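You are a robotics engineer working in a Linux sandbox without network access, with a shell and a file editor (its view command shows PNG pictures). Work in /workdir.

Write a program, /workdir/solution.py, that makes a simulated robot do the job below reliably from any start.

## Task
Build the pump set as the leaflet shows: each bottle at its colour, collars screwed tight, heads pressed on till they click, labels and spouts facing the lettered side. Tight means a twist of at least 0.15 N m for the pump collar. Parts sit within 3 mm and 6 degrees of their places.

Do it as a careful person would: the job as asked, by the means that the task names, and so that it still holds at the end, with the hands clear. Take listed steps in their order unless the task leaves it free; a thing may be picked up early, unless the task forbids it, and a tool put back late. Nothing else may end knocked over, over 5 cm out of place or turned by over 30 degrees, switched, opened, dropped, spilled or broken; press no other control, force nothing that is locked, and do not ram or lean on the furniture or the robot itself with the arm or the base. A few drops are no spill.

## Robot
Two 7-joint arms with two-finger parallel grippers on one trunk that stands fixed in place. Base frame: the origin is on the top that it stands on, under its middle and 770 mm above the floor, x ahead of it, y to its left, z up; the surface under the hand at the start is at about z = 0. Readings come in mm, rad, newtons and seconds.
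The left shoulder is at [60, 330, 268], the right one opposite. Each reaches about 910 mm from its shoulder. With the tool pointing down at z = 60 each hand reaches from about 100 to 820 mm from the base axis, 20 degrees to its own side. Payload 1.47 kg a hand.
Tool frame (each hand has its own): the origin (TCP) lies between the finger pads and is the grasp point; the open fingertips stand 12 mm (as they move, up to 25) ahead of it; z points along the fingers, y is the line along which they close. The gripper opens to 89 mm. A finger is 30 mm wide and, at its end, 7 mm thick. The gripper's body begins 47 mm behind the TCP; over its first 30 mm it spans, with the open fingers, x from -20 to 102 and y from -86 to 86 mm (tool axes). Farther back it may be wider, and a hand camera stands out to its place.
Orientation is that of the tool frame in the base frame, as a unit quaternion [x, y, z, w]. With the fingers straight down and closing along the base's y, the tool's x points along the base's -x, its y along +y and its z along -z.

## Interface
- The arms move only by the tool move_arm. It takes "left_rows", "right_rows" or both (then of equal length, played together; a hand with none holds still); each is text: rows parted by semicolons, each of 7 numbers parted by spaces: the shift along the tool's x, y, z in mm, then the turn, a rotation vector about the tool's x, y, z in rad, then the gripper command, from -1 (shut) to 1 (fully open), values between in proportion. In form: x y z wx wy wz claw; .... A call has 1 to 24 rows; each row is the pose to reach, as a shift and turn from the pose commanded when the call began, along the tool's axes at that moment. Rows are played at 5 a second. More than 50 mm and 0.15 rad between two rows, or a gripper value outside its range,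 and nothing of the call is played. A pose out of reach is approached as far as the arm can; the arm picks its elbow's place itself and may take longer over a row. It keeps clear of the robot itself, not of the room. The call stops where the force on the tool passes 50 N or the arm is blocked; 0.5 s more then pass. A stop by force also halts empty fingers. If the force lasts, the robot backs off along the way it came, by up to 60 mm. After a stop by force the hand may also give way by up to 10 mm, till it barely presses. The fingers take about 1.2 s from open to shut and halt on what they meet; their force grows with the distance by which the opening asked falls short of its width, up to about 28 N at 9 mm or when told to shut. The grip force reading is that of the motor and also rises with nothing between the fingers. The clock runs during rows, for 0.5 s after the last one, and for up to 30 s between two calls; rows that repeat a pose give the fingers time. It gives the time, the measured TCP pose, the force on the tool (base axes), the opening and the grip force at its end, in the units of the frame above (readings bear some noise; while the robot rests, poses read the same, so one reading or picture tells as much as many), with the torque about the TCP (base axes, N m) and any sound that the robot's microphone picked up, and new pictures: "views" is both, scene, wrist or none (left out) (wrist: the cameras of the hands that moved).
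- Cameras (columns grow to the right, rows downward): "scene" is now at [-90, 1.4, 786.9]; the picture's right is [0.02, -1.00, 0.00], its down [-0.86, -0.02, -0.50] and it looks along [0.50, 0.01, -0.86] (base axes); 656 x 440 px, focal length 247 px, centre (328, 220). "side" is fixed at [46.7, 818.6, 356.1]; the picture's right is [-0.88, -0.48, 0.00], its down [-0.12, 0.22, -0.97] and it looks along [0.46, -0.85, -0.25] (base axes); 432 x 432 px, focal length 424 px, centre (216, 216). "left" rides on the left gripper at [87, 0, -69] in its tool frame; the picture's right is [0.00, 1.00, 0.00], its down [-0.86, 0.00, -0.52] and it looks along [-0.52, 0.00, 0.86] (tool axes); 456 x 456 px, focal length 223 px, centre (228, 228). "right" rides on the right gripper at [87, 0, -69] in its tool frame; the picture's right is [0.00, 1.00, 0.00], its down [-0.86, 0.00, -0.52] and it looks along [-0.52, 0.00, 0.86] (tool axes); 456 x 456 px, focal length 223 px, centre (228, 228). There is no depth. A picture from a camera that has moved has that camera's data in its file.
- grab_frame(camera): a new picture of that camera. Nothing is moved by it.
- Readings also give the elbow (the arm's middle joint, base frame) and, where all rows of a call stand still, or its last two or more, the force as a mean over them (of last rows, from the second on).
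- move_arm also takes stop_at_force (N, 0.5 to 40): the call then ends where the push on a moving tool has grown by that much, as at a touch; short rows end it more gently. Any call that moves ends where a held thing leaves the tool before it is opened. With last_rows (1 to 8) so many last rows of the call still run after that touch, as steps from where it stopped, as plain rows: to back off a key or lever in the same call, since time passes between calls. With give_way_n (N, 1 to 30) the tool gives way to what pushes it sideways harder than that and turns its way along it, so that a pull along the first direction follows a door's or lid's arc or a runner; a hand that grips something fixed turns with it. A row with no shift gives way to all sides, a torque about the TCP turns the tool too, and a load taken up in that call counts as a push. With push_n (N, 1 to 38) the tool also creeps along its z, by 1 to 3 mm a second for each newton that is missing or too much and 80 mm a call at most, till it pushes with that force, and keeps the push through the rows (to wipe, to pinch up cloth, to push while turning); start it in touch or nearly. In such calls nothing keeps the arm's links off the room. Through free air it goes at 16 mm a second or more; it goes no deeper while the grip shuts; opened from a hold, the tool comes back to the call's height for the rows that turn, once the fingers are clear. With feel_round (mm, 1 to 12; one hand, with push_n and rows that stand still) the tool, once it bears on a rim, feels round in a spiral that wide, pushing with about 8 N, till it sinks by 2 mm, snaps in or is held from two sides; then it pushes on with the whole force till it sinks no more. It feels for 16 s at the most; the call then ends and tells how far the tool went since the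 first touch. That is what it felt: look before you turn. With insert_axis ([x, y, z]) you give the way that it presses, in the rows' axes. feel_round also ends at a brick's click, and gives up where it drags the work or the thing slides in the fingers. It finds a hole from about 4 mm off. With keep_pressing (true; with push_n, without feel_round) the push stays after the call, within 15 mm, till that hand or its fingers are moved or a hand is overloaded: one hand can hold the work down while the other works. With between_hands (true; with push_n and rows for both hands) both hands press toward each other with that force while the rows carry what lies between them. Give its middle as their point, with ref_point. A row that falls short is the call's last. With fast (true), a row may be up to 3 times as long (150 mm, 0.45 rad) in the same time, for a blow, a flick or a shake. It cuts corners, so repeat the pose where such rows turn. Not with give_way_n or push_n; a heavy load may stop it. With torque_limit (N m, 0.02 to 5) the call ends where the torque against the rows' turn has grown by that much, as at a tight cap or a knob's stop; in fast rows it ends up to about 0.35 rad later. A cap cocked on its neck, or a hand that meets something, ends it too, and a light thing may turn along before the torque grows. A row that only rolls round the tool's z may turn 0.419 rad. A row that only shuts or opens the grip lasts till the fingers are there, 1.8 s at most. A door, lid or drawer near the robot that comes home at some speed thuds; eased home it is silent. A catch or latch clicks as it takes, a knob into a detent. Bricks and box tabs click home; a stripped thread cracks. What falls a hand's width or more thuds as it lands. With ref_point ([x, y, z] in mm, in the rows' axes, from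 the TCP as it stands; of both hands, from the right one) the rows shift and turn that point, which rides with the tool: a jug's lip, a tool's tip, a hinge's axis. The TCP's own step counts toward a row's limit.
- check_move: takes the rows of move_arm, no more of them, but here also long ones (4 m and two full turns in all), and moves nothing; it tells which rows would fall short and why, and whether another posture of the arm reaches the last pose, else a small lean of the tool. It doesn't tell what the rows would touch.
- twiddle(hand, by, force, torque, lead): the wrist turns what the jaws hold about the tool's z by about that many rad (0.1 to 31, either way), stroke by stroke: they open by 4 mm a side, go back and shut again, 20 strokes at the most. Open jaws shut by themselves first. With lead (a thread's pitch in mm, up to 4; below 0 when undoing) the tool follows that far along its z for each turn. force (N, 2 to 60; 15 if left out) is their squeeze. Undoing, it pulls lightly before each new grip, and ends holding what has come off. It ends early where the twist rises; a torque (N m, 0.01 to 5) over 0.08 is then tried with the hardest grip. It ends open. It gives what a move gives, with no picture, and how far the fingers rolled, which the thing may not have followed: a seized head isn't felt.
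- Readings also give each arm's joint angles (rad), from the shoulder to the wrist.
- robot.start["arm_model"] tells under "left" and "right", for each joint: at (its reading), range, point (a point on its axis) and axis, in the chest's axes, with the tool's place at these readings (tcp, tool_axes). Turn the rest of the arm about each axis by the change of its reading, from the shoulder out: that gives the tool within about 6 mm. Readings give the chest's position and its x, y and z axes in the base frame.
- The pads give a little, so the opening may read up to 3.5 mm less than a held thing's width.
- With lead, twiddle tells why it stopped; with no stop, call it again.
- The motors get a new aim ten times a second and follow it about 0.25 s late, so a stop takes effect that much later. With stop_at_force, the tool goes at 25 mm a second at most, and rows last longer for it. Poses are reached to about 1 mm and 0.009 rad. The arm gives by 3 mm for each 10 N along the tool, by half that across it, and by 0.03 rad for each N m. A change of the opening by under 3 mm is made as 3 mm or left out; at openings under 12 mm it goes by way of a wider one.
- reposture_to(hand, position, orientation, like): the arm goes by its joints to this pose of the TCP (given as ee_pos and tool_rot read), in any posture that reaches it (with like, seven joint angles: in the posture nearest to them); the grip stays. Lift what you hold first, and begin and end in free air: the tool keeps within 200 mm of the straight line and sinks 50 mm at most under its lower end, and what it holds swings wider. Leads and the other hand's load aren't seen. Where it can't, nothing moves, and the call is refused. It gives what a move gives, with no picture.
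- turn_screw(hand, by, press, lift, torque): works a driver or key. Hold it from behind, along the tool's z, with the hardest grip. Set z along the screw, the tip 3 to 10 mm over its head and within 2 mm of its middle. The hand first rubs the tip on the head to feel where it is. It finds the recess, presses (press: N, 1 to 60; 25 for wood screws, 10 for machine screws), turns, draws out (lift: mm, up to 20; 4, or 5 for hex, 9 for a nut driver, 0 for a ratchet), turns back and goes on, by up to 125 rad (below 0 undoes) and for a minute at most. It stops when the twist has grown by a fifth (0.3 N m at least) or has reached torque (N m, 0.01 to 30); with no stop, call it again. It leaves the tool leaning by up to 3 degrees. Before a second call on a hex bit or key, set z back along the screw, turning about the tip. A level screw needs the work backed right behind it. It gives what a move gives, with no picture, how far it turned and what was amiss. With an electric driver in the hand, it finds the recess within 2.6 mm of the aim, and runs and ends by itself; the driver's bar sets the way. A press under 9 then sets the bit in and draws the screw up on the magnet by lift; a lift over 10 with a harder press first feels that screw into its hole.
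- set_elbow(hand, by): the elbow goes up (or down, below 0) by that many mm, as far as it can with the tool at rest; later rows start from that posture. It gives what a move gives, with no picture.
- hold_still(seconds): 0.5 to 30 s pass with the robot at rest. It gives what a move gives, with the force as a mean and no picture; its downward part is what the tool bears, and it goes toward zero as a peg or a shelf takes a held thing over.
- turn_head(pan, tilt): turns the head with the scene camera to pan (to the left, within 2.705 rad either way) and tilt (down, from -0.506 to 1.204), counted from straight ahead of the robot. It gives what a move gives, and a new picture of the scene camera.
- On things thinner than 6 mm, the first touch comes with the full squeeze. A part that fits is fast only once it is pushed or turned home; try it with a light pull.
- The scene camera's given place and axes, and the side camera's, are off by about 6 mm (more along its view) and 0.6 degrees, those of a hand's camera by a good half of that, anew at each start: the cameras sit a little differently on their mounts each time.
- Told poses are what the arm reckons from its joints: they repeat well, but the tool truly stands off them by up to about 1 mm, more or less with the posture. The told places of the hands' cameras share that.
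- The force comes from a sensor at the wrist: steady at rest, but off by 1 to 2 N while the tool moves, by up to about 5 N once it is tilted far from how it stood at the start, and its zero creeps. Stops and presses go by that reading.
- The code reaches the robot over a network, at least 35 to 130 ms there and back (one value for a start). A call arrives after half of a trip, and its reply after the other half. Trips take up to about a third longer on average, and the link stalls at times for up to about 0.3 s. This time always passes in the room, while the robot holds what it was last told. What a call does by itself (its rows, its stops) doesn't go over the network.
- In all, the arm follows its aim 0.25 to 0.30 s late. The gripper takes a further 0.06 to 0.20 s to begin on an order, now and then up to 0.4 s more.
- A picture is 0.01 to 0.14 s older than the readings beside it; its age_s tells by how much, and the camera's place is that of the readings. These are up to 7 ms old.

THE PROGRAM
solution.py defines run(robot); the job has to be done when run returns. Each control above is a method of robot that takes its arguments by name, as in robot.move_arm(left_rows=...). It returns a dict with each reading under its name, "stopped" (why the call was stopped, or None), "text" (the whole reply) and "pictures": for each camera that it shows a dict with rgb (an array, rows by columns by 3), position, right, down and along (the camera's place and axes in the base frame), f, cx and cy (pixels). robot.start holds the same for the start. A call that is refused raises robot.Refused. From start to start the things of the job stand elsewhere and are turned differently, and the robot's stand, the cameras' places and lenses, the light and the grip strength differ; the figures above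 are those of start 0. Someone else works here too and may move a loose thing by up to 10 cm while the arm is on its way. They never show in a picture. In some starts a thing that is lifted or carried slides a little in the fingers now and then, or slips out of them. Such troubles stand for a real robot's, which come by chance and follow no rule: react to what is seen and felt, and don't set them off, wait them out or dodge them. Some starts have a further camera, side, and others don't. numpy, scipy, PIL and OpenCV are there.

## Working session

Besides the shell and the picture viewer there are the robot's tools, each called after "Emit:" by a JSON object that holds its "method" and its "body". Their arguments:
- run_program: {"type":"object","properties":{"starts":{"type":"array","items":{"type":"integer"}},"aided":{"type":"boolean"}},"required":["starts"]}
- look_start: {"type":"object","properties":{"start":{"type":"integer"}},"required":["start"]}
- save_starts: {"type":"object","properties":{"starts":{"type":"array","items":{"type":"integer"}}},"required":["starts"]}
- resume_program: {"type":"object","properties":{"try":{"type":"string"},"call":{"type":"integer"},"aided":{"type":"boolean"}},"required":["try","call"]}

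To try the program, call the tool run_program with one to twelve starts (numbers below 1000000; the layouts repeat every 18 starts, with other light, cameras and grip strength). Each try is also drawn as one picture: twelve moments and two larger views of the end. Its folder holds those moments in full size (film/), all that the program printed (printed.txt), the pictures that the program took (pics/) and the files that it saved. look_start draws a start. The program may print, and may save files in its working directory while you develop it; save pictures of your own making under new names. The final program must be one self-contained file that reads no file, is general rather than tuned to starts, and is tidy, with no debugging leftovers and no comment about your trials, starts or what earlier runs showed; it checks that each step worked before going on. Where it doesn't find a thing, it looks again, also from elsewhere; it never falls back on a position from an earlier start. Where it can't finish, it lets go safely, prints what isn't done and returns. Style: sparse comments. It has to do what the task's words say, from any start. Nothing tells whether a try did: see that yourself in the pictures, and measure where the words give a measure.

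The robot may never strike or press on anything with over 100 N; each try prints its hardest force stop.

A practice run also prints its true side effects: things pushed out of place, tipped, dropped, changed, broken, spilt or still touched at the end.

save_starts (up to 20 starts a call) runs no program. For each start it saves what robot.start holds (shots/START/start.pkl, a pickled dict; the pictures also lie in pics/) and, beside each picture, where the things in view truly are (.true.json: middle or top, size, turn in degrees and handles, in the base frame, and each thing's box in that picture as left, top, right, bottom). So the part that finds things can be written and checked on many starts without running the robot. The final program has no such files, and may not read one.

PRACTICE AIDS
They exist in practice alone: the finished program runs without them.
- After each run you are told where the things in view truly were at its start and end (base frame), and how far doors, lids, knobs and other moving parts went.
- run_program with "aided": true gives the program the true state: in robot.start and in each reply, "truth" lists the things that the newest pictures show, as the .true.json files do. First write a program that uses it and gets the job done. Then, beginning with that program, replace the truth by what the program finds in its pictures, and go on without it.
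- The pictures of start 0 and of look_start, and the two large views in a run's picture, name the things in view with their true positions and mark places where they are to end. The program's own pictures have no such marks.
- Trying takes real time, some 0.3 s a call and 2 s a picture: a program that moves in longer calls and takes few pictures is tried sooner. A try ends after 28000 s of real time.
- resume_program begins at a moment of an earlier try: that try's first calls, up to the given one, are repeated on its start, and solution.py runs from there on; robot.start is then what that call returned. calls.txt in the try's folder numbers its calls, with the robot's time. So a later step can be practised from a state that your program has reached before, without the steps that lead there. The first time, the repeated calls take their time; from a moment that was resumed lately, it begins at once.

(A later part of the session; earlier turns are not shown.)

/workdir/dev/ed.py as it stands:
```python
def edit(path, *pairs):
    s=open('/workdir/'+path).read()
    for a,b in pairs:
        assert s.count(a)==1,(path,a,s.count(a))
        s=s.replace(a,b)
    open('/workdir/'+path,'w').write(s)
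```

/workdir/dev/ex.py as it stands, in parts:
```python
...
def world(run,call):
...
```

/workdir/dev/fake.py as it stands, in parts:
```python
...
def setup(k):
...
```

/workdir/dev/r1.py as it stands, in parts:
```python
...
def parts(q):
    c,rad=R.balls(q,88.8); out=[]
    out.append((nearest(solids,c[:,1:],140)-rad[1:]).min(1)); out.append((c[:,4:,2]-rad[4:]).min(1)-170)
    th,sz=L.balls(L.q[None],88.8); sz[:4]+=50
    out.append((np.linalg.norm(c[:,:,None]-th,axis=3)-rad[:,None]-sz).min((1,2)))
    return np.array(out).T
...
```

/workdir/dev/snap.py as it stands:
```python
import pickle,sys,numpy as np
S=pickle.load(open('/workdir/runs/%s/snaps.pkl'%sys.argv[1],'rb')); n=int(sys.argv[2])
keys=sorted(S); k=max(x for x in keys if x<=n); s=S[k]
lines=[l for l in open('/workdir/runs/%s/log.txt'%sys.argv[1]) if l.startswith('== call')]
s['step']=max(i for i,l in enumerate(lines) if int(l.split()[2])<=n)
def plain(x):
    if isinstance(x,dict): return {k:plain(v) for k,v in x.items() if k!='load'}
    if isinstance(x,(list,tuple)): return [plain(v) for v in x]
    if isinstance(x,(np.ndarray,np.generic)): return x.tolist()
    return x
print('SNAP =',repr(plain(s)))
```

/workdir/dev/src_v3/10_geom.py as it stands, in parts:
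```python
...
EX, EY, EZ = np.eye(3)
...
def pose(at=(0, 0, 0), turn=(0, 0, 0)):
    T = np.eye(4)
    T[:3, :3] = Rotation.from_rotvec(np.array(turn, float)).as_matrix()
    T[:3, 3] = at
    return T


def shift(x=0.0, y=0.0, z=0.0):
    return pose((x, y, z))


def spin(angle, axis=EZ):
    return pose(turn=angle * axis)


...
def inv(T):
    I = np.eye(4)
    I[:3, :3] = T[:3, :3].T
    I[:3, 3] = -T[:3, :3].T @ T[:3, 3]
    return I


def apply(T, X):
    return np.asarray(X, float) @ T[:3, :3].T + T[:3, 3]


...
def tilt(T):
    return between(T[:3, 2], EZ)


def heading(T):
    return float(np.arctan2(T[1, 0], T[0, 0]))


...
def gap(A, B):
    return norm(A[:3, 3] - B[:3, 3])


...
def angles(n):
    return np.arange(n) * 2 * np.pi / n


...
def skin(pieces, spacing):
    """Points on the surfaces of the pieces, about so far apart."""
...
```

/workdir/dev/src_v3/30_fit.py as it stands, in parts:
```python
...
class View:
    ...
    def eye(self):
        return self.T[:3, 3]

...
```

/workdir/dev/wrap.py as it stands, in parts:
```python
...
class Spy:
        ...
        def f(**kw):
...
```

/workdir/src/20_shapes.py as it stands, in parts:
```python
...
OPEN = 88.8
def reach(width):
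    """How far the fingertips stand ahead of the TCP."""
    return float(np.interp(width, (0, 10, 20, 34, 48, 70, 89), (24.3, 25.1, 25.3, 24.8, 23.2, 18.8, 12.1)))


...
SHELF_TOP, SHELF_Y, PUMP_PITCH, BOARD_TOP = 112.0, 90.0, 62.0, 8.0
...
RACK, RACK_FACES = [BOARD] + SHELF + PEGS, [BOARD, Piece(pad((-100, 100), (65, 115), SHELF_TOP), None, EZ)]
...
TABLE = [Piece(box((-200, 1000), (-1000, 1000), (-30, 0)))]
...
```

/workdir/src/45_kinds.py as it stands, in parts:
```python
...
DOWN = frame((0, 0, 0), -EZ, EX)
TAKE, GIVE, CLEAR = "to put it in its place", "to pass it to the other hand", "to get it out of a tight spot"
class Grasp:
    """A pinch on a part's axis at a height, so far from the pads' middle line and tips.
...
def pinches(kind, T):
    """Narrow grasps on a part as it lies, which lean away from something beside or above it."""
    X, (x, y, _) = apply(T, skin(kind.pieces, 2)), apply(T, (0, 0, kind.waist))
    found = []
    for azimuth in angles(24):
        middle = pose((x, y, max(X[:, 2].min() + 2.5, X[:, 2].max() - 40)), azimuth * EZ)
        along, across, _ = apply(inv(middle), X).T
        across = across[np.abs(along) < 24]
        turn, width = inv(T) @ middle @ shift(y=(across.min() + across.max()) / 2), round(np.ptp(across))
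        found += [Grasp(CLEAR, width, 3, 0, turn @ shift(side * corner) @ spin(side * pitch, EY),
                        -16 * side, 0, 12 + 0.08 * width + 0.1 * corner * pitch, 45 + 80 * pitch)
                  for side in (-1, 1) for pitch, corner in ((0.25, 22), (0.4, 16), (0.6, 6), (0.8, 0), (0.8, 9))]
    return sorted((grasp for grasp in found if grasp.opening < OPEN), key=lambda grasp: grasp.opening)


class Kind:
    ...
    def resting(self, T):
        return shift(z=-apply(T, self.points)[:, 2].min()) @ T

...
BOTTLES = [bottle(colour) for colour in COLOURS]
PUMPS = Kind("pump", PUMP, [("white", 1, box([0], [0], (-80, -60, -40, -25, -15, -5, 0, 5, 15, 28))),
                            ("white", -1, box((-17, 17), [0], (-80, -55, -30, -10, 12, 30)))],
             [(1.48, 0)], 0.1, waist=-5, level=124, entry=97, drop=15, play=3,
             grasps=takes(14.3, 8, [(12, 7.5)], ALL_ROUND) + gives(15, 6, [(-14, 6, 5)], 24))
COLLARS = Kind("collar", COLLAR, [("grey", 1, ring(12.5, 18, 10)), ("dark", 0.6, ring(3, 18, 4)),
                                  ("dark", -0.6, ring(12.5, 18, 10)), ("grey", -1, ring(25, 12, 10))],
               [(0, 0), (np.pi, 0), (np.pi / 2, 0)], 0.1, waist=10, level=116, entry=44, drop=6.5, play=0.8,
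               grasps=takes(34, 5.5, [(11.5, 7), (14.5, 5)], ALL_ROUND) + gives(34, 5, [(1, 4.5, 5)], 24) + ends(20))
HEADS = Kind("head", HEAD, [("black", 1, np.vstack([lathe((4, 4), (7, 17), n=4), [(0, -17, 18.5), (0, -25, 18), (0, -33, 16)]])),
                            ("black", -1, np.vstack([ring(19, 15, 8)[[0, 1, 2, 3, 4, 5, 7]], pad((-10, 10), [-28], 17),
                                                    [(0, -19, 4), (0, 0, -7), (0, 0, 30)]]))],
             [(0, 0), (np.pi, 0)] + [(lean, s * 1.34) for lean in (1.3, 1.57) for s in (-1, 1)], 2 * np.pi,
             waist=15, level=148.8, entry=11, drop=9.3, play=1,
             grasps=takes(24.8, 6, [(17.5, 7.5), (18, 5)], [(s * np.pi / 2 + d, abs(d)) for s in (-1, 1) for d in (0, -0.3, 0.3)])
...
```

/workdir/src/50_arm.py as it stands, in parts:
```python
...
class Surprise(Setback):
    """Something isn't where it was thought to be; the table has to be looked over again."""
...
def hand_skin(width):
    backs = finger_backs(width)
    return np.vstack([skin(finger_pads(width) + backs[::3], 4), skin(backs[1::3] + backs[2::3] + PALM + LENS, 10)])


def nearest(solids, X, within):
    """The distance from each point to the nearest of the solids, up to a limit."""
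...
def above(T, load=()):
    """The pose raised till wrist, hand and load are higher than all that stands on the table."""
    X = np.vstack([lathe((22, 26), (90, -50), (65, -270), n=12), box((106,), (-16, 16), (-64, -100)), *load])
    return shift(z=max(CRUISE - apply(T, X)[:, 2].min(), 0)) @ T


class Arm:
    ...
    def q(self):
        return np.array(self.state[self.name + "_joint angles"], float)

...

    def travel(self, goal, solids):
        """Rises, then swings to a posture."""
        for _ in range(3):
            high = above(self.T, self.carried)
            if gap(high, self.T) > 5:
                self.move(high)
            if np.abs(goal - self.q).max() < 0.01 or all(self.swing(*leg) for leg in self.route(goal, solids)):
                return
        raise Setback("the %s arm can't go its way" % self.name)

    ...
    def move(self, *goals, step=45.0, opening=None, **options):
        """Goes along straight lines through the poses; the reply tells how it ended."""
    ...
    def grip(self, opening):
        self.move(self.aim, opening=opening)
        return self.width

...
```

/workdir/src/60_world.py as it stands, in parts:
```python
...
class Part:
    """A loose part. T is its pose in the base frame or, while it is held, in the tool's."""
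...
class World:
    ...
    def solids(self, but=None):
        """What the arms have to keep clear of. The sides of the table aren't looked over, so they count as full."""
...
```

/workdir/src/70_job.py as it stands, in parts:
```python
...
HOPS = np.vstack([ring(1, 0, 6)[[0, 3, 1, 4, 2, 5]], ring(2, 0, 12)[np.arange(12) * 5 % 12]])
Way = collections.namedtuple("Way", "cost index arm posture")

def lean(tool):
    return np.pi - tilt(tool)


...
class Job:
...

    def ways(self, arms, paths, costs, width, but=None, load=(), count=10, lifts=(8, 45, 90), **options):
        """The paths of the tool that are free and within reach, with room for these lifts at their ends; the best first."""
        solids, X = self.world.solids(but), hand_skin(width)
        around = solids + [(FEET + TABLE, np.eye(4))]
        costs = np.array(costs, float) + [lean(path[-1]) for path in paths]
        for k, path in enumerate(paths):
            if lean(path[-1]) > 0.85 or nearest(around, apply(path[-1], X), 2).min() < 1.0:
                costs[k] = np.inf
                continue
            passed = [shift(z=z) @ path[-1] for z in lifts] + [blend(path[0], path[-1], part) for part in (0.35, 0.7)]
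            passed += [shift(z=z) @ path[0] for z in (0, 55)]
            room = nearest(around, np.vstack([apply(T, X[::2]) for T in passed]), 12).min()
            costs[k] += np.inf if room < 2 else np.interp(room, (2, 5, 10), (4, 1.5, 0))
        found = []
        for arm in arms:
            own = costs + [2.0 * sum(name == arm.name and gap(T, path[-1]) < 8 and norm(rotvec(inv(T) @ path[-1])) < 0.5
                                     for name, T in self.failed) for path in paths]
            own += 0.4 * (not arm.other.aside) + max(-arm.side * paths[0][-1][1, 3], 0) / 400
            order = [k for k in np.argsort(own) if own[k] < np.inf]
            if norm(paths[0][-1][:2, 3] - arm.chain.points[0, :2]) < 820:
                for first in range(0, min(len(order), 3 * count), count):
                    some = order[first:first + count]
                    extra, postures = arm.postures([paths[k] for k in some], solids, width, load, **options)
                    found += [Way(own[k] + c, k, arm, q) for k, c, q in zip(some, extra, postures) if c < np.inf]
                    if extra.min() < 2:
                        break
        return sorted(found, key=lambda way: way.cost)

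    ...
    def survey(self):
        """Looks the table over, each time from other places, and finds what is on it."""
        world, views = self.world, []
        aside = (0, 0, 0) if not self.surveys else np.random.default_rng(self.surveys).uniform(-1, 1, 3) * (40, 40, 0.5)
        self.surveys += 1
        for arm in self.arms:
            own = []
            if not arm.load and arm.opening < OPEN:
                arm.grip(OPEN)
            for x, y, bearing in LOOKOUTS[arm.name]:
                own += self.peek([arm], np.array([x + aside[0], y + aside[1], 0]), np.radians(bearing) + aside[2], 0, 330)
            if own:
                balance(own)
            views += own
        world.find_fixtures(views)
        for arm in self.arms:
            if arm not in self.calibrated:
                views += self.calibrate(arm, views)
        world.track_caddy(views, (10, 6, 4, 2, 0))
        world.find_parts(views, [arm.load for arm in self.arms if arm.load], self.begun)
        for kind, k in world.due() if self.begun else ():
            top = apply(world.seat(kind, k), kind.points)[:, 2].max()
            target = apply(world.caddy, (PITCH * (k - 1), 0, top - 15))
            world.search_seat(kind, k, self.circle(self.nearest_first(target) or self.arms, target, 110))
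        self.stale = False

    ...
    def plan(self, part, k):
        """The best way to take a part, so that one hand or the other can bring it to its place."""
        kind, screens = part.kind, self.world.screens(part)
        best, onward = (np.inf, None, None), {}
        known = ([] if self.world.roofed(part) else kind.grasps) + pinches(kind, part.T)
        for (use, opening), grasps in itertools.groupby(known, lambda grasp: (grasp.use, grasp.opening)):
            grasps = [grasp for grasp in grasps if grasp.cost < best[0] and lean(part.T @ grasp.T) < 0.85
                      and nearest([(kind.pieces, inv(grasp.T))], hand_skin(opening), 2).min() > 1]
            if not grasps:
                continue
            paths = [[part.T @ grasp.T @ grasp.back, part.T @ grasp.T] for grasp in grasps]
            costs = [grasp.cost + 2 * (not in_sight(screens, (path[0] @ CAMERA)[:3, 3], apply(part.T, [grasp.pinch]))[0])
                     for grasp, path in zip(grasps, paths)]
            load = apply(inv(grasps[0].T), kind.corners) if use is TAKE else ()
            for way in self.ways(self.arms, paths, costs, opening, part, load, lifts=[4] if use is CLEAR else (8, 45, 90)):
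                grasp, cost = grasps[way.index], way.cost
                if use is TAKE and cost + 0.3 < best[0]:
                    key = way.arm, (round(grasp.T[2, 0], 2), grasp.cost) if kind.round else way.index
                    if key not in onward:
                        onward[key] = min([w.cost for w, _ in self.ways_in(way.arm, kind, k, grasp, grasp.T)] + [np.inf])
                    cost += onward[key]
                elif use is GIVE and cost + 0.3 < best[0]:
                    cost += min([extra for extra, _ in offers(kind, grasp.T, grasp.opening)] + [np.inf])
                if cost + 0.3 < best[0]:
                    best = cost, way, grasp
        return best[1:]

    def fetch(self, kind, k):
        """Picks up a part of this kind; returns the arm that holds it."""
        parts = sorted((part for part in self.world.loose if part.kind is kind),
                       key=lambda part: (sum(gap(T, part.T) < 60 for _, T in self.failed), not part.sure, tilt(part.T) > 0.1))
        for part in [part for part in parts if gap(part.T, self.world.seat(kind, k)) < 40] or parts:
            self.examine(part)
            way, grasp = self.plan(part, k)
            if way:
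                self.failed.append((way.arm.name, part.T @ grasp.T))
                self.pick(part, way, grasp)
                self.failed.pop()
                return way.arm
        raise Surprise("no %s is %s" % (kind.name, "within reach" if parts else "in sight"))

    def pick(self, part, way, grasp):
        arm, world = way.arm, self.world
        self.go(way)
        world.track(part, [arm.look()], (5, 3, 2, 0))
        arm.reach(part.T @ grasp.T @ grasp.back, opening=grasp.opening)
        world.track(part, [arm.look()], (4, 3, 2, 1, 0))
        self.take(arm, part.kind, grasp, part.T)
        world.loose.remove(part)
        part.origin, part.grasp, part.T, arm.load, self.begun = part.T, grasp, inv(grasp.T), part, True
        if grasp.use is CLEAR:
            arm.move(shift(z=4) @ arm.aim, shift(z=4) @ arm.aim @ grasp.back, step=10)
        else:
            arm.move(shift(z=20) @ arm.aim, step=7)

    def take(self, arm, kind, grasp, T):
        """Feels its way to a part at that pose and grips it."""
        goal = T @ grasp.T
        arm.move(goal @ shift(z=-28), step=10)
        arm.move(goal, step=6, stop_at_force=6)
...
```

```bash
cd /workdir/dev; export OMP_NUM_THREADS=1 OPENBLAS_NUM_THREADS=1; cat > g3.py <<'E'
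from fake import *
from scipy.optimize import minimize
around=[(RACK,np.eye(4)),(TABLE,np.eye(4))]
def clear(kind,T,v):
    az,pitch,corner,low,roll,side=v
    X=apply(T,skin(kind.pieces,2)); x,y,_=apply(T,(0,0,kind.waist))
    middle=pose((x,y,X[:,2].min()+low),az*EZ)
    along,across,_=apply(inv(middle),X).T; across=across[np.abs(along)<24]
    turn,width=inv(T)@middle@shift(y=(across.min()+across.max())/2),round(np.ptp(across))
    g=Grasp(CLEAR,width,3,0,turn@spin(roll,EX)@shift(side*corner)@spin(side*pitch,EY),-16*side,0,0,45+80*pitch)
    H=hand_skin(g.opening); G=T@g.T
    return min(nearest(around,apply(P,H),8).min() for P in (G,G@shift(z=-20),G@shift(z=-45),G@shift(z=-100)))
rng=np.random.default_rng(0)
for x,y in ((62.7,81.4),(70,70),(70,90),(55,90),(40,90),(0,90)):
    T=shift(x,y,8); res=[]
    for az in angles(48):
      for side in (-1,1):
        for pitch,corner in ((0.6,0),(0.6,6),(0.8,0),(0.8,-6),(0.8,9),(0.7,-3),(0.9,-8),(0.95,-3)):
            v=(az,pitch,corner,4.5,0,side); res.append((round(clear(COLLARS,T,v),1),round(np.degrees(az)),side,pitch,corner))
    res.sort(reverse=True); print(x,y,res[:6],flush=True)
E
time python3 g3.py
```

```text
62.7 81.4 [(np.float64(-1.4), 68, -1, 0.8, 9), (np.float64(-1.9), 292, -1, 0.8, 9), (np.float64(-1.9), 240, 1, 0.8, 9), (np.float64(-2.4), 232, 1, 0.8, 9), (np.float64(-2.6), 248, 1, 0.8, 9), (np.float64(-2.7), 285, -1, 0.8, 9)]
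70 70 [(np.float64(-1.9), 232, 1, 0.8, 9), (np.float64(-2.4), 225, 1, 0.8, 9), (np.float64(-2.6), 52, -1, 0.8, 9), (np.float64(-2.7), 240, 1, 0.8, 9), (np.float64(-2.8), 60, -1, 0.8, 9), (np.float64(-3.0), 218, 1, 0.9, -8)]
70 90 [(np.float64(-3.5), 180, -1, 0.8, 0), (np.float64(-3.6), 248, 1, 0.8, 9), (np.float64(-3.6), 112, 1, 0.8, 9), (np.float64(-3.7), 240, 1, 0.8, 9), (np.float64(-3.7), 120, 1, 0.8, 9), (np.float64(-3.8), 180, -1, 0.9, -8)]
55 90 [(np.float64(4.2), 278, -1, 0.8, 9), (np.float64(4.2), 82, -1, 0.8, 9), (np.float64(3.8), 98, 1, 0.8, 9), (np.float64(3.1), 278, -1, 0.95, -3), (np.float64(3.1), 82, -1, 0.95, -3), (np.float64(2.8), 285, -1, 0.95, -3)]
40 90 [(np.float64(6.4), 278, -1, 0.8, 9), (np.float64(6.2), 278, -1, 0.95, -3), (np.float64(6.2), 82, -1, 0.95, -3), (np.float64(4.4), 82, -1, 0.8, 9), (np.float64(4.3), 98, 1, 0.8, 9), (np.float64(4.0), 270, -1, 0.8, 9)]
0 90 [(np.float64(6.5), 90, 1, 0.8, 9), (np.float64(6.4), 278, -1, 0.8, 9), (np.float64(6.4), 270, -1, 0.8, 9), (np.float64(6.4), 98, -1, 0.8, 9), (np.float64(6.4), 90, -1, 0.8, 9), (np.float64(6.4), 82, 1, 0.8, 9)]
real	1m8.280s
user	1m6.909s
sys	0m1.101s
```

```bash
cd /workdir/dev; export OMP_NUM_THREADS=1 OPENBLAS_NUM_THREADS=1; cat > g4.py <<'E'
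from fake import *
around=[(RACK,np.eye(4)),(TABLE,np.eye(4))]
H=hand_skin(0)
for x,y in ((62.7,81.4),(70,70),(74,60),(70,90),(70,100),(55,90),(0,100),(0,110)):
    res=[]
    for az in angles(24):
      for side in (-1,1):
        for pitch in (0.4,0.6,0.8,0.9,1.0,1.1):
            G=pose((x,y,26),az*EZ)@spin(side*pitch,EY)@DOWN@shift(-16*side,0,-reach(0))
            res.append((round(float(min(nearest(around,apply(P,H),12).min() for P in (G,shift(z=8)@G,shift(z=8)@G@shift(z=-30),G@shift(z=-100)))),1),round(np.degrees(az)),side,pitch))
    res.sort(reverse=True); print(x,y,res[:7],flush=True)
E
time python3 g4.py; grep -h "has moved\|isn't where" ../runs/0*/printed.txt | sort | uniq -c | sort -rn | head -3
```

```text
62.7 81.4 [(11.1, 90, -1, 1.1), (10.7, 90, -1, 1.0), (10.7, 75, -1, 1.1), (6.0, 90, -1, 0.9), (5.3, 105, -1, 1.1), (3.7, 75, -1, 1.0), (2.4, 270, 1, 0.9)]
70 70 [(9.0, 90, -1, 1.1), (9.0, 90, -1, 1.0), (8.7, 75, -1, 1.1), (8.1, 75, -1, 1.0), (7.5, 75, -1, 0.9), (7.0, 90, -1, 0.9), (6.4, 60, -1, 1.1)]
74 60 [(5.8, 75, -1, 1.1), (5.6, 60, -1, 1.1), (5.0, 90, -1, 1.1), (5.0, 90, -1, 1.0), (5.0, 90, -1, 0.9), (5.0, 90, -1, 0.8), (4.8, 105, -1, 1.0)]
70 90 [(3.8, 270, -1, 1.1), (3.8, 90, -1, 1.1), (3.4, 270, -1, 1.0), (3.4, 90, -1, 1.0), (2.1, 285, -1, 1.1), (2.1, 75, -1, 1.1), (-0.9, 270, -1, 0.9)]
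70 100 [(8.7, 285, -1, 1.1), (7.0, 270, -1, 1.1), (5.1, 285, -1, 1.0), (4.8, 270, -1, 1.0), (3.8, 270, -1, 0.9), (3.2, 90, 1, 0.9), (3.0, 270, -1, 0.8)]
55 90 [(6.6, 270, -1, 1.1), (6.6, 90, -1, 1.1), (2.1, 285, -1, 1.1), (2.1, 270, -1, 1.0), (2.1, 90, -1, 1.0), (2.1, 75, -1, 1.1), (1.2, 270, 1, 0.9)]
0 100 [(12.0, 285, -1, 1.1), (12.0, 270, -1, 1.1), (12.0, 270, -1, 1.0), (12.0, 255, -1, 1.1), (9.8, 270, -1, 0.9), (9.8, 90, 1, 0.9), (5.9, 90, -1, 1.1)]
0 110 [(12.0, 285, -1, 1.1), (12.0, 285, -1, 1.0), (12.0, 270, -1, 1.1), (12.0, 270, -1, 1.0), (12.0, 270, -1, 0.9), (12.0, 255, -1, 1.1), (12.0, 255, -1, 1.0)]
      2 Gave up: the collar isn't where it was seen.
      1 [996] the pump has moved
      1 [955] the collar isn't where it was seen
real	0m3.816s
user	0m3.700s
sys	0m0.066s
```

```bash
cd /workdir; cp -r src dev/src_v4; cd dev; export OMP_NUM_THREADS=1 OPENBLAS_NUM_THREADS=1; python3 - <<'E'
from ed import edit
edit('src/45_kinds.py',
('''    X, (x, y, _) = apply(T, skin(kind.pieces, 2)), apply(T, (0, 0, kind.waist))
    found = []
    for azimuth in angles(24):
        middle = pose((x, y, max(X[:, 2].min() + 2.5, X[:, 2].max() - 40)), azimuth * EZ)
''','''    X, (x, y, _) = apply(T, skin(kind.pieces, 2)), apply(T, (0, 0, kind.waist))
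    found, deepest = [], max(X[:, 2].min() + 2.5, X[:, 2].max() - 40)
    for azimuth, z in itertools.product(angles(24), {deepest, max(deepest, BOARD_TOP + 3)}):
        middle = pose((x, y, z), azimuth * EZ)
'''),
('''                  for side in (-1, 1) for pitch, corner in ((0.25, 22), (0.4, 16), (0.6, 6), (0.8, 0), (0.8, 9))]
''','''                  for side in (-1, 1) for pitch, corner in ((0.1, 14), (0.25, 22), (0.25, 10), (0.4, 16), (0.6, 6), (0.8, 0), (0.8, 9))]
'''))
E
cat > p4.py <<'E'
from ex import *
rng=np.random.default_rng(int(sys.argv[2]))
for k in map(int,sys.argv[1].split(',')):
    r,j=setup(k); w=j.world; base=list(w.loose)
    for p in base:
        if tilt(p.T)>0.1:
            out=[]; T0=p.T.copy(); c=p.centre
            w.loose=[q for q in base if q.kind not in BOTTLES or p.kind in BOTTLES]
            w.stacks=[[b] for b in BOTTLES] if p.kind not in BOTTLES else [[],[],[]]
            for i in range(4):
                p.T=pose(c+rng.normal(0,1,3)*(1,1,.6),rng.normal(0,0.03,3))@pose(-c)@T0
                if p.kind.round: p.T=p.T@spin(rng.uniform(0,6))
                if apply(p.T,p.kind.points)[:,2].min()<-1: p.T=p.kind.resting(p.T)
                t=time.time(); way,g=j.plan(p,1)
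                out.append('%s%s%.1f(%.0fs)'%(way.arm.name[0],g.use[3:6],way.cost,time.time()-t) if way else 'NONE')
            p.T=T0
            print(k,p.kind.name,c.round(),round(np.degrees(tilt(T0))),out,flush=True)
E
(python3 p4.py 16,0,1,2,3,4,5,6,7 0 > /tmp/a.txt &  python3 p4.py 8,9,10,11,12,13,14,15,17 0 > /tmp/b.txt; wait); cat /tmp/a.txt /tmp/b.txt; python3 p3.py | grep -n "Way\|None"
```

```text
16 purple bottle [471. 321.  61.] 12 ['lput0.3(0s)', 'lput0.3(0s)', 'lput0.3(0s)', 'lput0.4(0s)']
16 collar [ 428. -237.   16.] 24 ['rget16.3(2s)', 'rget16.2(2s)', 'rget16.7(2s)', 'rget16.5(2s)']
0 orange bottle [219. 232.  23.] 90 ['lpas6.1(0s)', 'lpas6.1(0s)', 'lpas6.0(0s)', 'lpas6.1(0s)']
0 collar [335. -90.  16.] 27 ['rput1.0(1s)', 'rput1.1(1s)', 'rput1.1(1s)', 'lput1.1(1s)']
0 collar [ 378. -313.   16.] 22 ['rput1.6(1s)', 'rput1.5(1s)', 'rput2.9(1s)', 'rput2.0(1s)']
0 head [ 276. -361.   12.] 180 ['rpas6.3(2s)', 'rpas5.6(2s)', 'rpas5.3(2s)', 'rpas5.1(1s)']
1 head [ 198. -201.   12.] 179 ['lpas6.0(2s)', 'rpas5.9(2s)', 'rpas5.9(2s)', 'rpas6.0(2s)']
2 collar [290. -87.  16.] 24 ['rput0.6(1s)', 'rput0.8(1s)', 'rput0.7(1s)', 'rput0.6(1s)']
2 collar [ 287. -313.   16.] 22 ['rput2.3(1s)', 'rput2.2(1s)', 'rput2.6(1s)', 'rput2.1(1s)']
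2 head [ 130. -132.   11.] 179 ['lpas5.5(2s)', 'lpas5.8(2s)', 'lpas5.6(2s)', 'rpas6.0(2s)']
3 orange bottle [196. 218.  61.] 13 ['lput2.2(0s)', 'lput1.9(0s)', 'lput2.2(0s)', 'lput2.3(0s)']
3 collar [ 328. -363.   15.] 21 ['rput1.5(1s)', 'rput1.4(1s)', 'rput1.4(1s)', 'rput1.3(1s)']
4 head [ 241. -246.   12.] 75 ['rget13.1(1s)', 'rget13.3(1s)', 'rget13.5(1s)', 'rget13.4(1s)']
5 collar [ 330. -338.   16.] 21 ['rput1.0(1s)', 'rput1.2(1s)', 'rput0.9(1s)', 'rput0.9(1s)']
6 orange bottle [118. 215.  25.] 91 ['lpas6.2(0s)', 'lpas6.0(0s)', 'lpas6.0(0s)', 'lpas6.2(0s)']
6 collar [ 333. -198.   17.] 23 ['rput0.7(1s)', 'rput0.7(1s)', 'rput0.6(1s)', 'rput0.6(1s)']
7 purple bottle [517. 416.  25.] 89 ['lpas4.2(0s)', 'lpas4.2(0s)', 'lpas4.2(0s)', 'lpas4.2(0s)']
7 head [ 213. -309.   17.] 10 ['rput2.9(1s)', 'rput3.0(1s)', 'rput3.3(1s)', 'rput2.4(1s)']
7 head [189. -49.  12.] 179 ['lpas4.4(2s)', 'lpas4.4(2s)', 'lpas4.4(2s)', 'rpas4.4(2s)']
8 purple bottle [517. 370.  62.] 14 ['lput0.4(0s)', 'lput0.4(0s)', 'lput0.4(0s)', 'lput0.4(0s)']
8 collar [ 412. -115.   18.] 10 ['rput0.4(1s)', 'rput0.3(1s)', 'rput0.3(1s)', 'rput0.3(1s)']
9 orange bottle [173. 156.  24.] 91 ['lpas5.3(0s)', 'lpas5.5(0s)', 'lpas5.1(0s)', 'lpas5.5(0s)']
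9 head [ 276. -453.   11.] 89 ['rpas5.1(1s)', 'rpas4.6(1s)', 'rpas5.0(1s)', 'rpas4.8(1s)']
9 head [ 261. -138.   12.] 178 ['rpas9.5(1s)', 'rpas11.0(1s)', 'rpas9.4(1s)', 'rpas9.2(1s)']
10 collar [363. -86.  16.] 23 ['rput0.9(1s)', 'rput0.9(1s)', 'rput0.8(1s)', 'rput1.0(1s)']
10 head [ 205. -347.   11.] 177 ['rpas6.7(2s)', 'rpas6.1(1s)', 'rpas7.2(2s)', 'rpas6.8(2s)']
11 head [ 240. -128.   12.] 75 ['rget12.8(1s)', 'rget12.8(1s)', 'rget12.8(1s)', 'rget12.6(1s)']
12 head [ 245. -328.   12.] 76 ['rget12.7(1s)', 'rpas8.6(1s)', 'rget12.9(1s)', 'rget12.6(1s)']
13 collar [239. -31.  17.] 27 ['rput0.7(1s)', 'rput0.7(1s)', 'rput0.7(1s)', 'rput0.7(1s)']
14 orange bottle [279. 330.  23.] 89 ['lpas6.0(0s)', 'lpas6.1(0s)', 'lpas6.1(0s)', 'lpas6.1(0s)']
14 head [ 224. -257.   15.] 25 ['rput3.3(1s)', 'rput3.3(1s)', 'rput3.0(1s)', 'rput3.4(1s)']
15 purple bottle [410. 195.  25.] 90 ['lpas4.3(0s)', 'lpas4.2(0s)', 'lpas4.2(0s)', 'lpas4.2(0s)']
15 head [222. -71.  12.] 90 ['rpas4.3(1s)', 'rpas4.3(1s)', 'rpas4.3(1s)', 'rpas4.3(1s)']
17 orange bottle [177. 477.  24.] 91 ['lpas6.2(0s)', 'lpas6.6(0s)', 'lpas6.2(1s)', 'lpas6.1(0s)']
29:(Way(cost=np.float64(16.383806022231674), index=np.int64(119), arm=<lib.Arm object at 0x7f7f7356ce10>, posture=array([-0.79217068, -0.66899222,  0.88931859,  2.4231075 ,  0.5869115 ,  1.1427232 ,  2.64164384])), <lib.Grasp object at 0x7f7f735bda50>)
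48:(None, None)
```

```bash
cd /workdir; cat mk.sh; cat dev/wrap.py
```

```text
#!/bin/sh
# mk.sh [dev "faults" [RUN CALL]]
cd /workdir
if [ "$1" = dev ]; then { cat src/*.py; echo "FAULTS = dict($2)"; [ -n "$3" ] && python3 dev/snap.py $3 $4; cat dev/wrap.py; } > solution.py; else cat src/*.py > solution.py; fi
python3 -c "import ast;ast.parse(open('solution.py').read())" && wc -l solution.py


# ================= development wrapper (not part of the final program)
import pickle, sys, time, traceback
SHOTS = []
LOG = open('log.txt', 'w')
def log(*a): print(*a, file=LOG, flush=True)
def fmt(T): return '%s yaw %.1f tilt %.1f' % (T[:3, 3].round(1), np.degrees(heading(T)), np.degrees(tilt(T)))
def stack(n=2): return '<'.join(f.name for f in traceback.extract_stack()[::-1] if f.name not in ('stack', 'f', 'call', 'play', 'run', '<module>', '_run_code', '_run_module_as_main', 'persist', 'setback', 'move', 'look', 'repose', 'wrapped', '__init__', '<listcomp>', '<lambda>', '<genexpr>'))[:70]
class Spy:
    def __init__(s, r):
        s.r = r; s.start = r.start; s.Refused = r.Refused; s.truth = []; s.n = 0; s.drop_at = None
        s.state = {k: v for k, v in r.start.items() if k not in ('pictures', 'truth', 'text')}
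    def __getattr__(s, n):
        def f(**kw):
            if s.drop_at is not None and s.n >= s.drop_at:
                s.drop_at = None
                for arm in JOBS[0].arms:
                    if arm.load:
                        log('** injected drop of', arm.load.kind.name, arm.T[:3, 3].round()); print('** drop', arm.load.kind.name, arm.T[:3, 3].round())
                        s.r.move_arm(**{arm.name + '_rows': '0 0 0 0 0 0 %.3f' % ((arm.width + 12) / 44.5 - 1)}); s.r.move_arm(**{arm.name + '_rows': '0 0 0 0 0 0 -1'}); s.n += 2
            s.n += 1
            try: o = getattr(s.r, n)(**kw)
            except s.r.Refused as e:
                log('   REFUSED', n, stack(), str(e)[:300], {k: np.round(v, 2).tolist() if isinstance(v, list) else v for k, v in kw.items() if 'rows' not in k}); s.n -= 1; raise
            s.state.update({k: v for k, v in o.items() if k not in ('pictures', 'truth', 'text')})
            h = kw.get('hand') or kw.get('camera') or ('left' if 'left_rows' in kw else 'right')
            extra = [l for l in o['text'].split('\n') if not l.startswith(('t:', 'left_', 'right_', 'chest', 'head pan', 'left joints', 'right joints'))]
            if n == 'grab_frame':
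                log('  #%d shot %d %s %s' % (s.n, len(SHOTS), h, stack()))
            elif h in ('left', 'right'):
                log('  #%d [%.1f] %s %s %s p%s w%.1f F%s %s %s' % (s.n, s.state['t'], h[0], n[:4], stack()[:34], np.round(s.state[h + '_ee_pos'], 1).tolist(), s.state[h + '_grip_width'],
                    np.round(s.state[h + '_wrist_force']).astype(int).tolist(), {k: v for k, v in kw.items() if isinstance(v, (int, float))} or '', ' | '.join(extra)[:300]))
            if o.get('pictures'):
                s.truth = o.get('truth') or []
                for c, p in o['pictures'].items():
                    SHOTS.append(dict(p, cam=c, truth=o.get('truth'), state=dict(s.state), tag=stack(), call=s.n))
            return o
        return f
NAMES = {'pump': 'dip tube pump', 'collar': 'pump collar', 'head': 'pump head'}
def versus(robot, kind, T):
    things = robot.truth['things'] if isinstance(robot.truth, dict) else robot.truth
    name = 'pump caddy' if kind is None else NAMES.get(kind.name, kind.name)
    X = apply(T, CADDY[0].points if kind is None else kind.points)
    lo, hi = (CADDY[0].points if kind is None else kind.points).min(0), (CADDY[0].points if kind is None else kind.points).max(0)
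    c = apply(T, (lo + hi) / 2)
    same = [t for t in things if name in t['name'] or (kind in BOTTLES and kind.tint in t['name'] and 'bottle' in t['name'])]
    if not same: return fmt(T) + ' (no truth)'
    t = min(same, key=lambda t: norm(c - t['centre']))
    return '%s err %s yaw %.1f/%.1f tilt %.1f/%.1f' % (c.round(1), (c - t['centre']).round(1), np.degrees(heading(T)), t['yaw'], np.degrees(tilt(T)), t['tilt'])
def hook(cls, name, after=None, before=None):
    plain = getattr(cls, name)
    def wrapped(*a, **k):
        if before: before(*a, **k)
        out = plain(*a, **k)
        if after: after(out, *a, **k)
        return out
    setattr(cls, name, wrapped)
JOBS = []
def snapshot(job):
    w = job.world
    return dict(tray=w.tray, caddy=w.caddy, rack=w.rack, leaflet=w.leaflet, fence=w.fence, parts=[(p.kind.name, p.T, p.sure) for p in w.loose],
                stacks=[[k.name for k in s] for s in w.stacks], tight=list(w.tight), calibrated=[a.name for a in job.calibrated],
                arms={a.name: dict(mount=a.mount.T, gains=a.mount.gains, opening=a.opening,
                                   load=a.load and (a.load.kind.name, a.load.T, a.load.grasp.T, a.load.origin)) for a in job.arms})
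SNAPS = {}
plain_run = run
def run(robot):
    robot = Spy(robot)
    np.set_printoptions(suppress=True, linewidth=200)
    def setback(self, *a): Exception.__init__(self, *a); log('!!', type(self).__name__, a, stack()); print('[%d] %s' % (robot.state['t'], a[0]))
    Setback.__init__ = setback
    hook(Job, '__init__', lambda o, j, r: JOBS.append(j))
    def step(j, step, *a):
        log('== call %d t %.0f cpu %.0f' % (robot.n, robot.state['t'], time.process_time()), step.__name__, [getattr(x, 'name', x) for x in a]); SNAPS[robot.n] = snapshot(j)
    hook(Job, 'persist', before=step)
    hook(Job, 'survey', lambda o, j: log('survey: caddy', fmt(j.world.caddy), 'rack', fmt(j.world.rack), 'tray', fmt(j.world.tray), ''.join('\n     %s %s %s' % (p.kind.name, fmt(p.T), p.sure) for p in j.world.loose)))
    hook(Job, 'examine', lambda o, j, p: log(' examined', p.kind.name, fmt(p.T)))
    hook(Job, 'plan', lambda o, j, p, k: log(' plan', p.kind.name, o[0] and (o[0].arm.name, round(o[0].cost, 1), o[1].use, 'lean %.0f' % np.degrees(lean(p.T @ o[1].T)), o[0].posture.round(2))))
    hook(World, 'track', lambda o, w, p, *a: log(' track', p.kind.name, versus(robot, p.kind, p.T)))
    hook(World, 'track_caddy', lambda o, w, *a: log(' caddy', versus(robot, None, w.caddy)))
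    hook(World, 'on_seat', lambda o, w, kind, k, *a, **kw: log(' on_seat', kind.name, k, 'sup %.2f n %d' % (o.support, o.count), 'off', (inv(w.seat(kind, k)) @ o.T)[:3, 3].round(1), versus(robot, kind, o.T)))
    hook(Job, 'check_load', lambda o, j, arm: log(' load', arm.load.kind.name, 'slid', (arm.load.grasp.T @ arm.load.T)[:3, 3].round(1), np.degrees(rotvec(arm.load.grasp.T @ arm.load.T)).round(1), versus(robot, arm.load.kind, arm.T @ arm.load.T)))
    def moved(o, arm, *goals, **k):
        if not o['stopped'] and gap(arm.T, goals[-1]) > 0: ERRS.append(gap(arm.T, goals[-1]))
        if not o['stopped'] and gap(arm.T, goals[-1]) > 2.5: log('   OFF by', (arm.T[:3, 3] - goals[-1][:3, 3]).round(1))
    ERRS, SUPS = [], []
    def followed(o, part, view):
        best = [b for b in SUPS if b.T is part.T]
        log('    first %.2f' % SUPS[0].support, 'best %.2f n %d' % (best[0].support, best[0].count) if best else 'kept', 'of', len(SUPS)); SUPS.clear()
    hook(Part, 'follow_in_hand', followed)
    hook(Arm, 'move', moved)
    plain_refine = Body.refine
    def refine(bodies, views, *a, **k):
        out = plain_refine(bodies, views, *a, **k)
        if sys._getframe(1).f_code.co_name == 'fit': SUPS.append(out)
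        if sys._getframe(1).f_code.co_name in ('track', 'track_caddy'): log('    (sup %.2f n %d)' % (out.support, out.count))
        return out
    Body.refine = refine
    rng = np.random.default_rng(int(sum(p['rgb'].sum() for p in (robot.start.get('pictures') or {}).values())) + FAULTS.get('seed', 0))
    def reposed(o, arm, goal):
        if np.abs(goal - arm.q).max() > 0.2 and not o: log('   POSTURE off', goal.round(2), (arm.q - goal).round(2))
    hook(Arm, 'repose', reposed)
    def restore(o, j, r):
        w, K = j.world, {k.name: k for k in BOTTLES + [PUMPS, COLLARS, HEADS]}
        w.caddy, w.rack, w.leaflet, w.fence = np.array(SNAP['caddy']), np.array(SNAP['rack']), np.array(SNAP['leaflet']), SNAP['fence']
        w.tray = np.array(SNAP['tray'])
        w.loose = [Part(K[n], np.array(T), [], False) for n, T, s in SNAP['parts']]
        w.stacks, w.tight = [[K[n] for n in s] for s in SNAP['stacks']], SNAP['tight']
        j.calibrated, j.begun, j.surveys = set(j.arms), True, 1
        for a in j.arms: a.mount.T, a.mount.gains, a.opening = np.array(SNAP['arms'][a.name]['mount']), np.float32(SNAP['arms'][a.name]['gains']), min(a.width, OPEN - 1)
        steps = list(j.steps())[SNAP['step']:][:FAULTS.get('steps', 99)]
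        j.steps = lambda: iter(steps)
    if 'SNAP' in globals(): hook(Job, '__init__', restore)
    left = dict(FAULTS)
    def chance(name, p):
        if left.get(name, 0) > 0 and rng.random() < p:
            left[name] -= 1; return True
    def picked(o, j, *a):
        if chance('drop', FAULTS.get('p', 0.25)): robot.drop_at = robot.n + int(rng.choice([0, 0, 1, 1, 2, 2, 3, 4, 6]))
    hook(Job, 'pick', picked)
    def examined(o, j, p):
        if p.kind in BOTTLES and chance('label', 0.25):
            p.T = p.T @ spin(np.pi / 2 * rng.integers(1, 4)); log('** injected label'); print('** label')
    hook(Job, 'examine', examined)
    askew, plain_seat = [0], World.seat
    World.seat = lambda w, kind, k: plain_seat(w, kind, k) @ spin(askew[0] * (kind is HEADS))
    def inserting(j, arm, k):
        if arm.load.kind is HEADS and chance('spout', 0.3):
            askew[0] = rng.choice([-1, 1]) * rng.choice([0.15, 0.5, 1.0, 2.5]); log('** injected askew', askew); print('** askew', askew)
        elif chance('caddy', 0.05):
            j.world.caddy = shift(*rng.uniform(-60, 60, 2)) @ j.world.caddy; log('** injected caddy'); print('** caddy')
    hook(Job, 'insert', before=inserting)
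    hook(Job, 'let_go', lambda *a: askew.__setitem__(0, 0))
    try: plain_run(robot)
    finally:
        log('end t %.0f cpu %.0f' % (robot.state['t'], time.process_time()), 'move errors', np.percentile(ERRS + [0], (50, 90, 99)).round(2))
        pickle.dump(SHOTS, open('shots.pkl', 'wb')); pickle.dump(SNAPS, open('snaps.pkl', 'wb'))
```

```bash
cd /workdir/dev; export OMP_NUM_THREADS=1 OPENBLAS_NUM_THREADS=1; python3 - <<'E'
from ed import edit
edit('src/70_job.py',
('count=10, lifts=(8, 45, 90), **options):','count=10, lifts=(8, 45, 90), slant=SLANT, **options):'),
('if lean(path[-1]) > 0.85 or','if lean(path[-1]) > slant or'),
('lean(part.T @ grasp.T) < 0.85','lean(part.T @ grasp.T) < SLANT'),
('Way = collections','SLANT = 0.85\nWay = collections'),
('''            if not arm.load and arm.opening < OPEN:
                arm.grip(OPEN)
''','''            if not arm.load and arm.opening < OPEN:
                arm.rise()
                arm.grip(OPEN)
'''),
('''                return way.arm
        raise Surprise("no %s is %s" % (kind.name, "within reach" if parts else "in sight"))
''','''                return way.arm
        if parts:
            self.drag(parts[0])
        raise Surprise("no %s is %s" % (kind.name, "within reach" if parts else "in sight"))

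    def drag(self, part):
        """Draws a low part that no hand can grip toward the open, with a fingertip on its top."""
        top = (*apply(part.T, (0, 0, part.kind.waist))[:2], apply(part.T, part.kind.corners)[:, 2].max())
        paths = [[pose(top, a * EZ) @ shift(-out) @ spin(-pitch, EY) @ DOWN @ shift(16, 0, -reach(0)) for out in (70, 0)]
                 for pitch in (0.5, 0.8, 0.95, 1.1) for a in angles(24)]
        costs = 3 - nearest(self.world.solids(part), np.array([path[0][:3, 3] for path in paths]), 60) / 20
        for way in self.ways(self.arms, paths, costs, 0, part, lifts=[10], slant=1.2)[:1] if top[2] < 60 else ():
            arm, (start, touch) = way.arm, paths[way.index]
            self.go(way)
            arm.grip(0)
            arm.reach(shift(z=10) @ start)
            arm.reach(shift(z=10) @ touch, step=15, stop_at_force=5)
            if arm.move(shift(z=-8) @ touch, step=1.5, stop_at_force=2.5)["stopped"]:
                arm.move(shift(z=-0.5) @ arm.aim, shift(z=-0.5) @ start @ inv(touch) @ arm.aim, step=8, stop_at_force=12)
            arm.move(shift(z=10) @ arm.aim, shift(z=20) @ start)
'''))
edit('src/50_arm.py',
('''    def travel(self, goal, solids):
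        """Rises, then swings to a posture."""
        for _ in range(3):
            high = above(self.T, self.carried)
            if gap(high, self.T) > 5:
                self.move(high)
''','''    def rise(self):
        high = above(self.T, self.carried)
        if gap(high, self.T) > 5:
            self.move(high)

    def travel(self, goal, solids):
        """Rises, then swings to a posture."""
        for _ in range(3):
            self.rise()
'''))
E
cat > g5.py <<'E'
from fake import *
for lay in map(int,sys.argv[1].split(',')):
 r,j=setup(lay); w=j.world; heads=[p for p in w.loose if p.kind is HEADS]; w.stacks=[[b,PUMPS] for b in BOTTLES]
 out=[]
 for x,y in ((63,81),(-63,81),(70,70),(-70,70),(68,95),(-68,95),(70,108),(-70,108)):
    T=w.rack@shift(x,y,8); p=Part(COLLARS,T,[],True); w.loose=heads+[p]
    got=[]
    def go(way): got.append(way); raise Setback
    j.go=go
    try: j.drag(p)
    except Setback: pass
    out.append('%s%.1f/p%d/a%d'%(got[0].arm.name[0],got[0].cost,got[0].index//24,(got[0].index%24)*15) if got else '-')
 print(lay,w.rack[:2,3].round(),round(np.degrees(heading(w.rack))),out,flush=True)
E
(python3 g5.py 16,0,1,2,3,4,5,6,7 > /tmp/a.txt &  python3 g5.py 8,9,10,11,12,13,14,15,17 > /tmp/b.txt; wait); cat /tmp/a.txt /tmp/b.txt
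```

```text
16 [ 396. -125.] -90 ['l2.6/p2/a0', 'l2.4/p2/a0', 'l3.1/p2/a345', 'l2.4/p2/a0', 'l6.4/p3/a0', 'l6.5/p3/a0', '-', '-']
0 [ 366. -201.] -90 ['l4.4/p3/a345', 'l2.7/p2/a0', 'l3.4/p2/a345', 'l2.6/p2/a0', '-', 'l6.2/p3/a0', '-', '-']
1 [ 374. -192.] -91 ['l3.9/p2/a345', 'l3.0/p2/a0', 'l3.1/p3/a330', 'l3.7/p2/a15', 'l7.2/p3/a345', 'l6.3/p3/a0', '-', '-']
2 [ 315. -200.] -90 ['-', 'l3.0/p2/a0', 'r6.8/p2/a345', 'l3.1/p2/a0', '-', 'l7.0/p3/a0', 'r7.0/p1/a180', 'r6.2/p3/a150']
3 [ 327. -248.] -85 ['-', 'l5.1/p2/a0', 'l5.6/p3/a330', 'l4.2/p2/a345', 'r9.7/p2/a180', 'r6.6/p2/a180', 'r5.3/p1/a195', 'r4.6/p1/a180']
4 [ 380. -227.] -89 ['l3.5/p3/a345', 'l2.9/p2/a0', 'l3.5/p3/a330', 'l2.7/p2/a0', '-', 'l6.7/p3/a0', '-', '-']
5 [ 385. -224.] -90 ['l4.7/p3/a345', 'l2.8/p2/a0', 'l3.4/p3/a330', 'l2.7/p2/a0', '-', 'l6.3/p3/a0', '-', '-']
6 [ 314. -311.] -89 ['r9.0/p2/a15', 'l7.4/p2/a345', 'r6.7/p1/a15', 'l5.3/p2/a345', 'r6.9/p2/a180', 'r5.7/p3/a165', 'r4.6/p2/a195', 'r4.2/p1/a180']
7 [ 307. -206.] -86 ['-', 'l4.3/p2/a0', 'l5.3/p3/a330', 'l3.9/p2/a0', 'r9.1/p2/a180', 'r5.2/p3/a165', 'r4.8/p1/a195', 'r3.8/p2/a165']
8 [ 365. -202.] -101 ['l3.3/p2/a345', 'l3.4/p3/a0', 'l3.3/p2/a330', 'l2.8/p2/a0', 'l6.3/p3/a345', 'l6.1/p3/a345', 'r7.8/p1/a180', '-']
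9 [ 367. -304.] -89 ['r8.0/p2/a15', 'r5.4/p3/a345', 'l4.4/p3/a330', 'l3.9/p2/a345', '-', 'r9.2/p3/a0', '-', '-']
10 [ 365. -200.] -90 ['l3.2/p3/a345', 'l2.7/p2/a0', 'l3.4/p2/a345', 'l2.6/p2/a0', '-', 'l6.3/p3/a0', '-', '-']
11 [ 386. -209.] -90 ['l3.8/p3/a345', 'l2.6/p3/a0', 'l3.5/p2/a345', 'l2.6/p2/a0', '-', 'l6.5/p3/a0', '-', '-']
12 [ 346. -205.] -93 ['l3.9/p2/a345', 'l2.9/p2/a0', 'l3.2/p3/a330', 'l3.2/p2/a0', 'l6.7/p3/a345', 'l6.1/p3/a0', 'r8.1/p1/a180', '-']
13 [ 222. -141.] -90 ['r4.8/p2/a0', 'r6.6/p3/a15', 'r6.5/p2/a0', 'r6.3/p3/a15', 'r9.1/p3/a0', '-', 'r6.0/p1/a180', '-']
14 [ 355. -292.] -108 ['l5.6/p2/a330', 'l2.8/p2/a345', 'l3.6/p3/a315', 'l3.0/p2/a345', '-', 'l6.3/p3/a345', 'r6.8/p1/a165', 'r7.3/p1/a165']
15 [ 365. -200.] -90 ['l4.4/p3/a345', 'l2.7/p2/a0', 'l4.1/p2/a345', 'l2.6/p2/a0', '-', 'r6.1/p3/a0', '-', '-']
17 [ 313. -164.] -88 ['r5.8/p2/a0', 'l3.1/p2/a0', 'l4.4/p2/a345', 'l3.2/p2/a0', '-', 'r5.7/p3/a165', '-', 'r4.9/p2/a165']
```

```bash
cd /workdir; cat dev/snap.py; ./mk.sh dev "" 036_start106 409; grep -n "^SNAP" solution.py | cut -c1-100; grep -o "'step': [0-9]*" solution.py; sed -n 410,416p runs/036_start106/calls.txt | cut -c1-160
```

```text
import pickle,sys,numpy as np
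S=pickle.load(open('/workdir/runs/%s/snaps.pkl'%sys.argv[1],'rb')); n=int(sys.argv[2])
keys=sorted(S); k=max(x for x in keys if x<=n); s=S[k]
lines=[l for l in open('/workdir/runs/%s/log.txt'%sys.argv[1]) if l.startswith('== call')]
s['step']=max(i for i,l in enumerate(lines) if int(l.split()[2])<=n)
def plain(x):
    if isinstance(x,dict): return {k:plain(v) for k,v in x.items() if k!='load'}
    if isinstance(x,(list,tuple)): return [plain(v) for v in x]
    if isinstance(x,(np.ndarray,np.generic)): return x.tolist()
    return x
print('SNAP =',repr(plain(s)))
2038 solution.py
1900:SNAP = {'tray': [[0.04948330994510814, -0.9987749496542544, 4.449739778917287e-05, 353.73391548
1966:SNAPS = {}
'step': 9
410 718.7 s move_arm
411 720.6 s reposture_to
412 720.8 s grab_frame
413 722.2 s move_arm
414 722.4 s grab_frame
415 724.1 s move_arm
416 725.7 s move_arm
```

```bash
cd /workdir; ./mk.sh dev "steps=3" 036_start106 409
```

```text
2038 solution.py
```

Emit:
{"method": "resume_program", "body": {"try": "036_start106", "call": 414, "aided": true}}

```text
start 106: the program ran to its end; ended at 1235 s after 282 calls; force stops 0; side effects: none; picture: runs/037_start106/film.png
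truly, at the start (base frame, mm): pump caddy middle [309.0, 163.0, 20.0], turned -122.0 degrees; teal pump bottle middle [403.0, 434.0, 64.0], turned -45.0 degrees; dip tube pump middle [486.0, -64.0, 81.0], turned -90.0 degrees; purple pump bottle middle [471.0, 321.0, 61.0], turned -133.0 degrees; dip tube pump middle [486.0, -126.0, 81.0], turned -90.0 degrees; orange pump bottle middle [258.0, 357.0, 64.0], turned 164.0 degrees; dip tube pump middle [485.0, -188.0, 81.0], turned -90.0 degrees; pump collar middle [379.0, -45.0, 18.0], turned 103.0 degrees; pump head middle [298.0, -47.0, 19.0], turned 25.0 degrees; pump collar middle [427.0, -130.0, 18.0], turned -138.0 degrees; pump head middle [312.0, -124.0, 19.0], turned -90.0 degrees; pump collar middle [429.0, -238.0, 16.0], turned 103.0 degrees; pump head middle [325.0, -211.0, 19.0], turned 159.0 degrees; pump parts rack middle [396.0, -125.0, 56.0], turned -90.0 degrees; hair roller middle [350.0, -504.0, 133.0], turned 180.0 degrees; hair roller middle [300.0, -504.0, 133.0], turned 180.0 degrees
truly, at the end (base frame, mm): pump caddy middle [309.0, 163.0, 20.0], turned -122.0 degrees; teal pump bottle middle [347.0, 226.0, 68.0], turned -121.0 degrees; dip tube pump middle [347.0, 225.0, 93.0], turned -1.0 degrees; purple pump bottle middle [309.0, 163.0, 68.0], turned -120.0 degrees; dip tube pump middle [309.0, 163.0, 93.0], turned 3.0 degrees; orange pump bottle middle [271.0, 100.0, 68.0], turned -122.0 degrees; dip tube pump middle [271.0, 100.0, 93.0], turned -62.0 degrees; pump collar middle [347.0, 226.0, 120.0], turned 85.0 degrees; pump head middle [298.0, -46.0, 19.0], turned 25.0 degrees; pump collar middle [271.0, 100.0, 126.0], turned 15.0 degrees; pump head middle [312.0, -124.0,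 19.0], turned -91.0 degrees; pump collar middle [309.0, 163.0, 120.0], turned 102.0 degrees; pump head middle [324.0, -211.0, 19.0], turned 159.0 degrees; sand satin eyeshadow palette lid middle [265.0, -584.0, 205.0], turned to -0.0 degrees (shut 0.0, open 115.0); sand satin eyeshadow palette middle [265.0, -584.0, 197.0], turned -90.0 degrees; striped box lid middle [305.0, -665.0, 377.0], turned -115.0 degrees
truly, parts that move: sand satin eyeshadow palette lid turns from 0 (shut) to 115 (open) degrees: -0 at the start, -0 to -0 on the way, -0 at the end; white drawer unit top drawer slides from 0 (shut) to 250 (open) mm: -0 at the start, -0 to -0 on the way, -0 at the end
[885] the collar lies awkwardly
[1003] no collar is within reach
[1126] no collar is within reach
The pump set is built.
```

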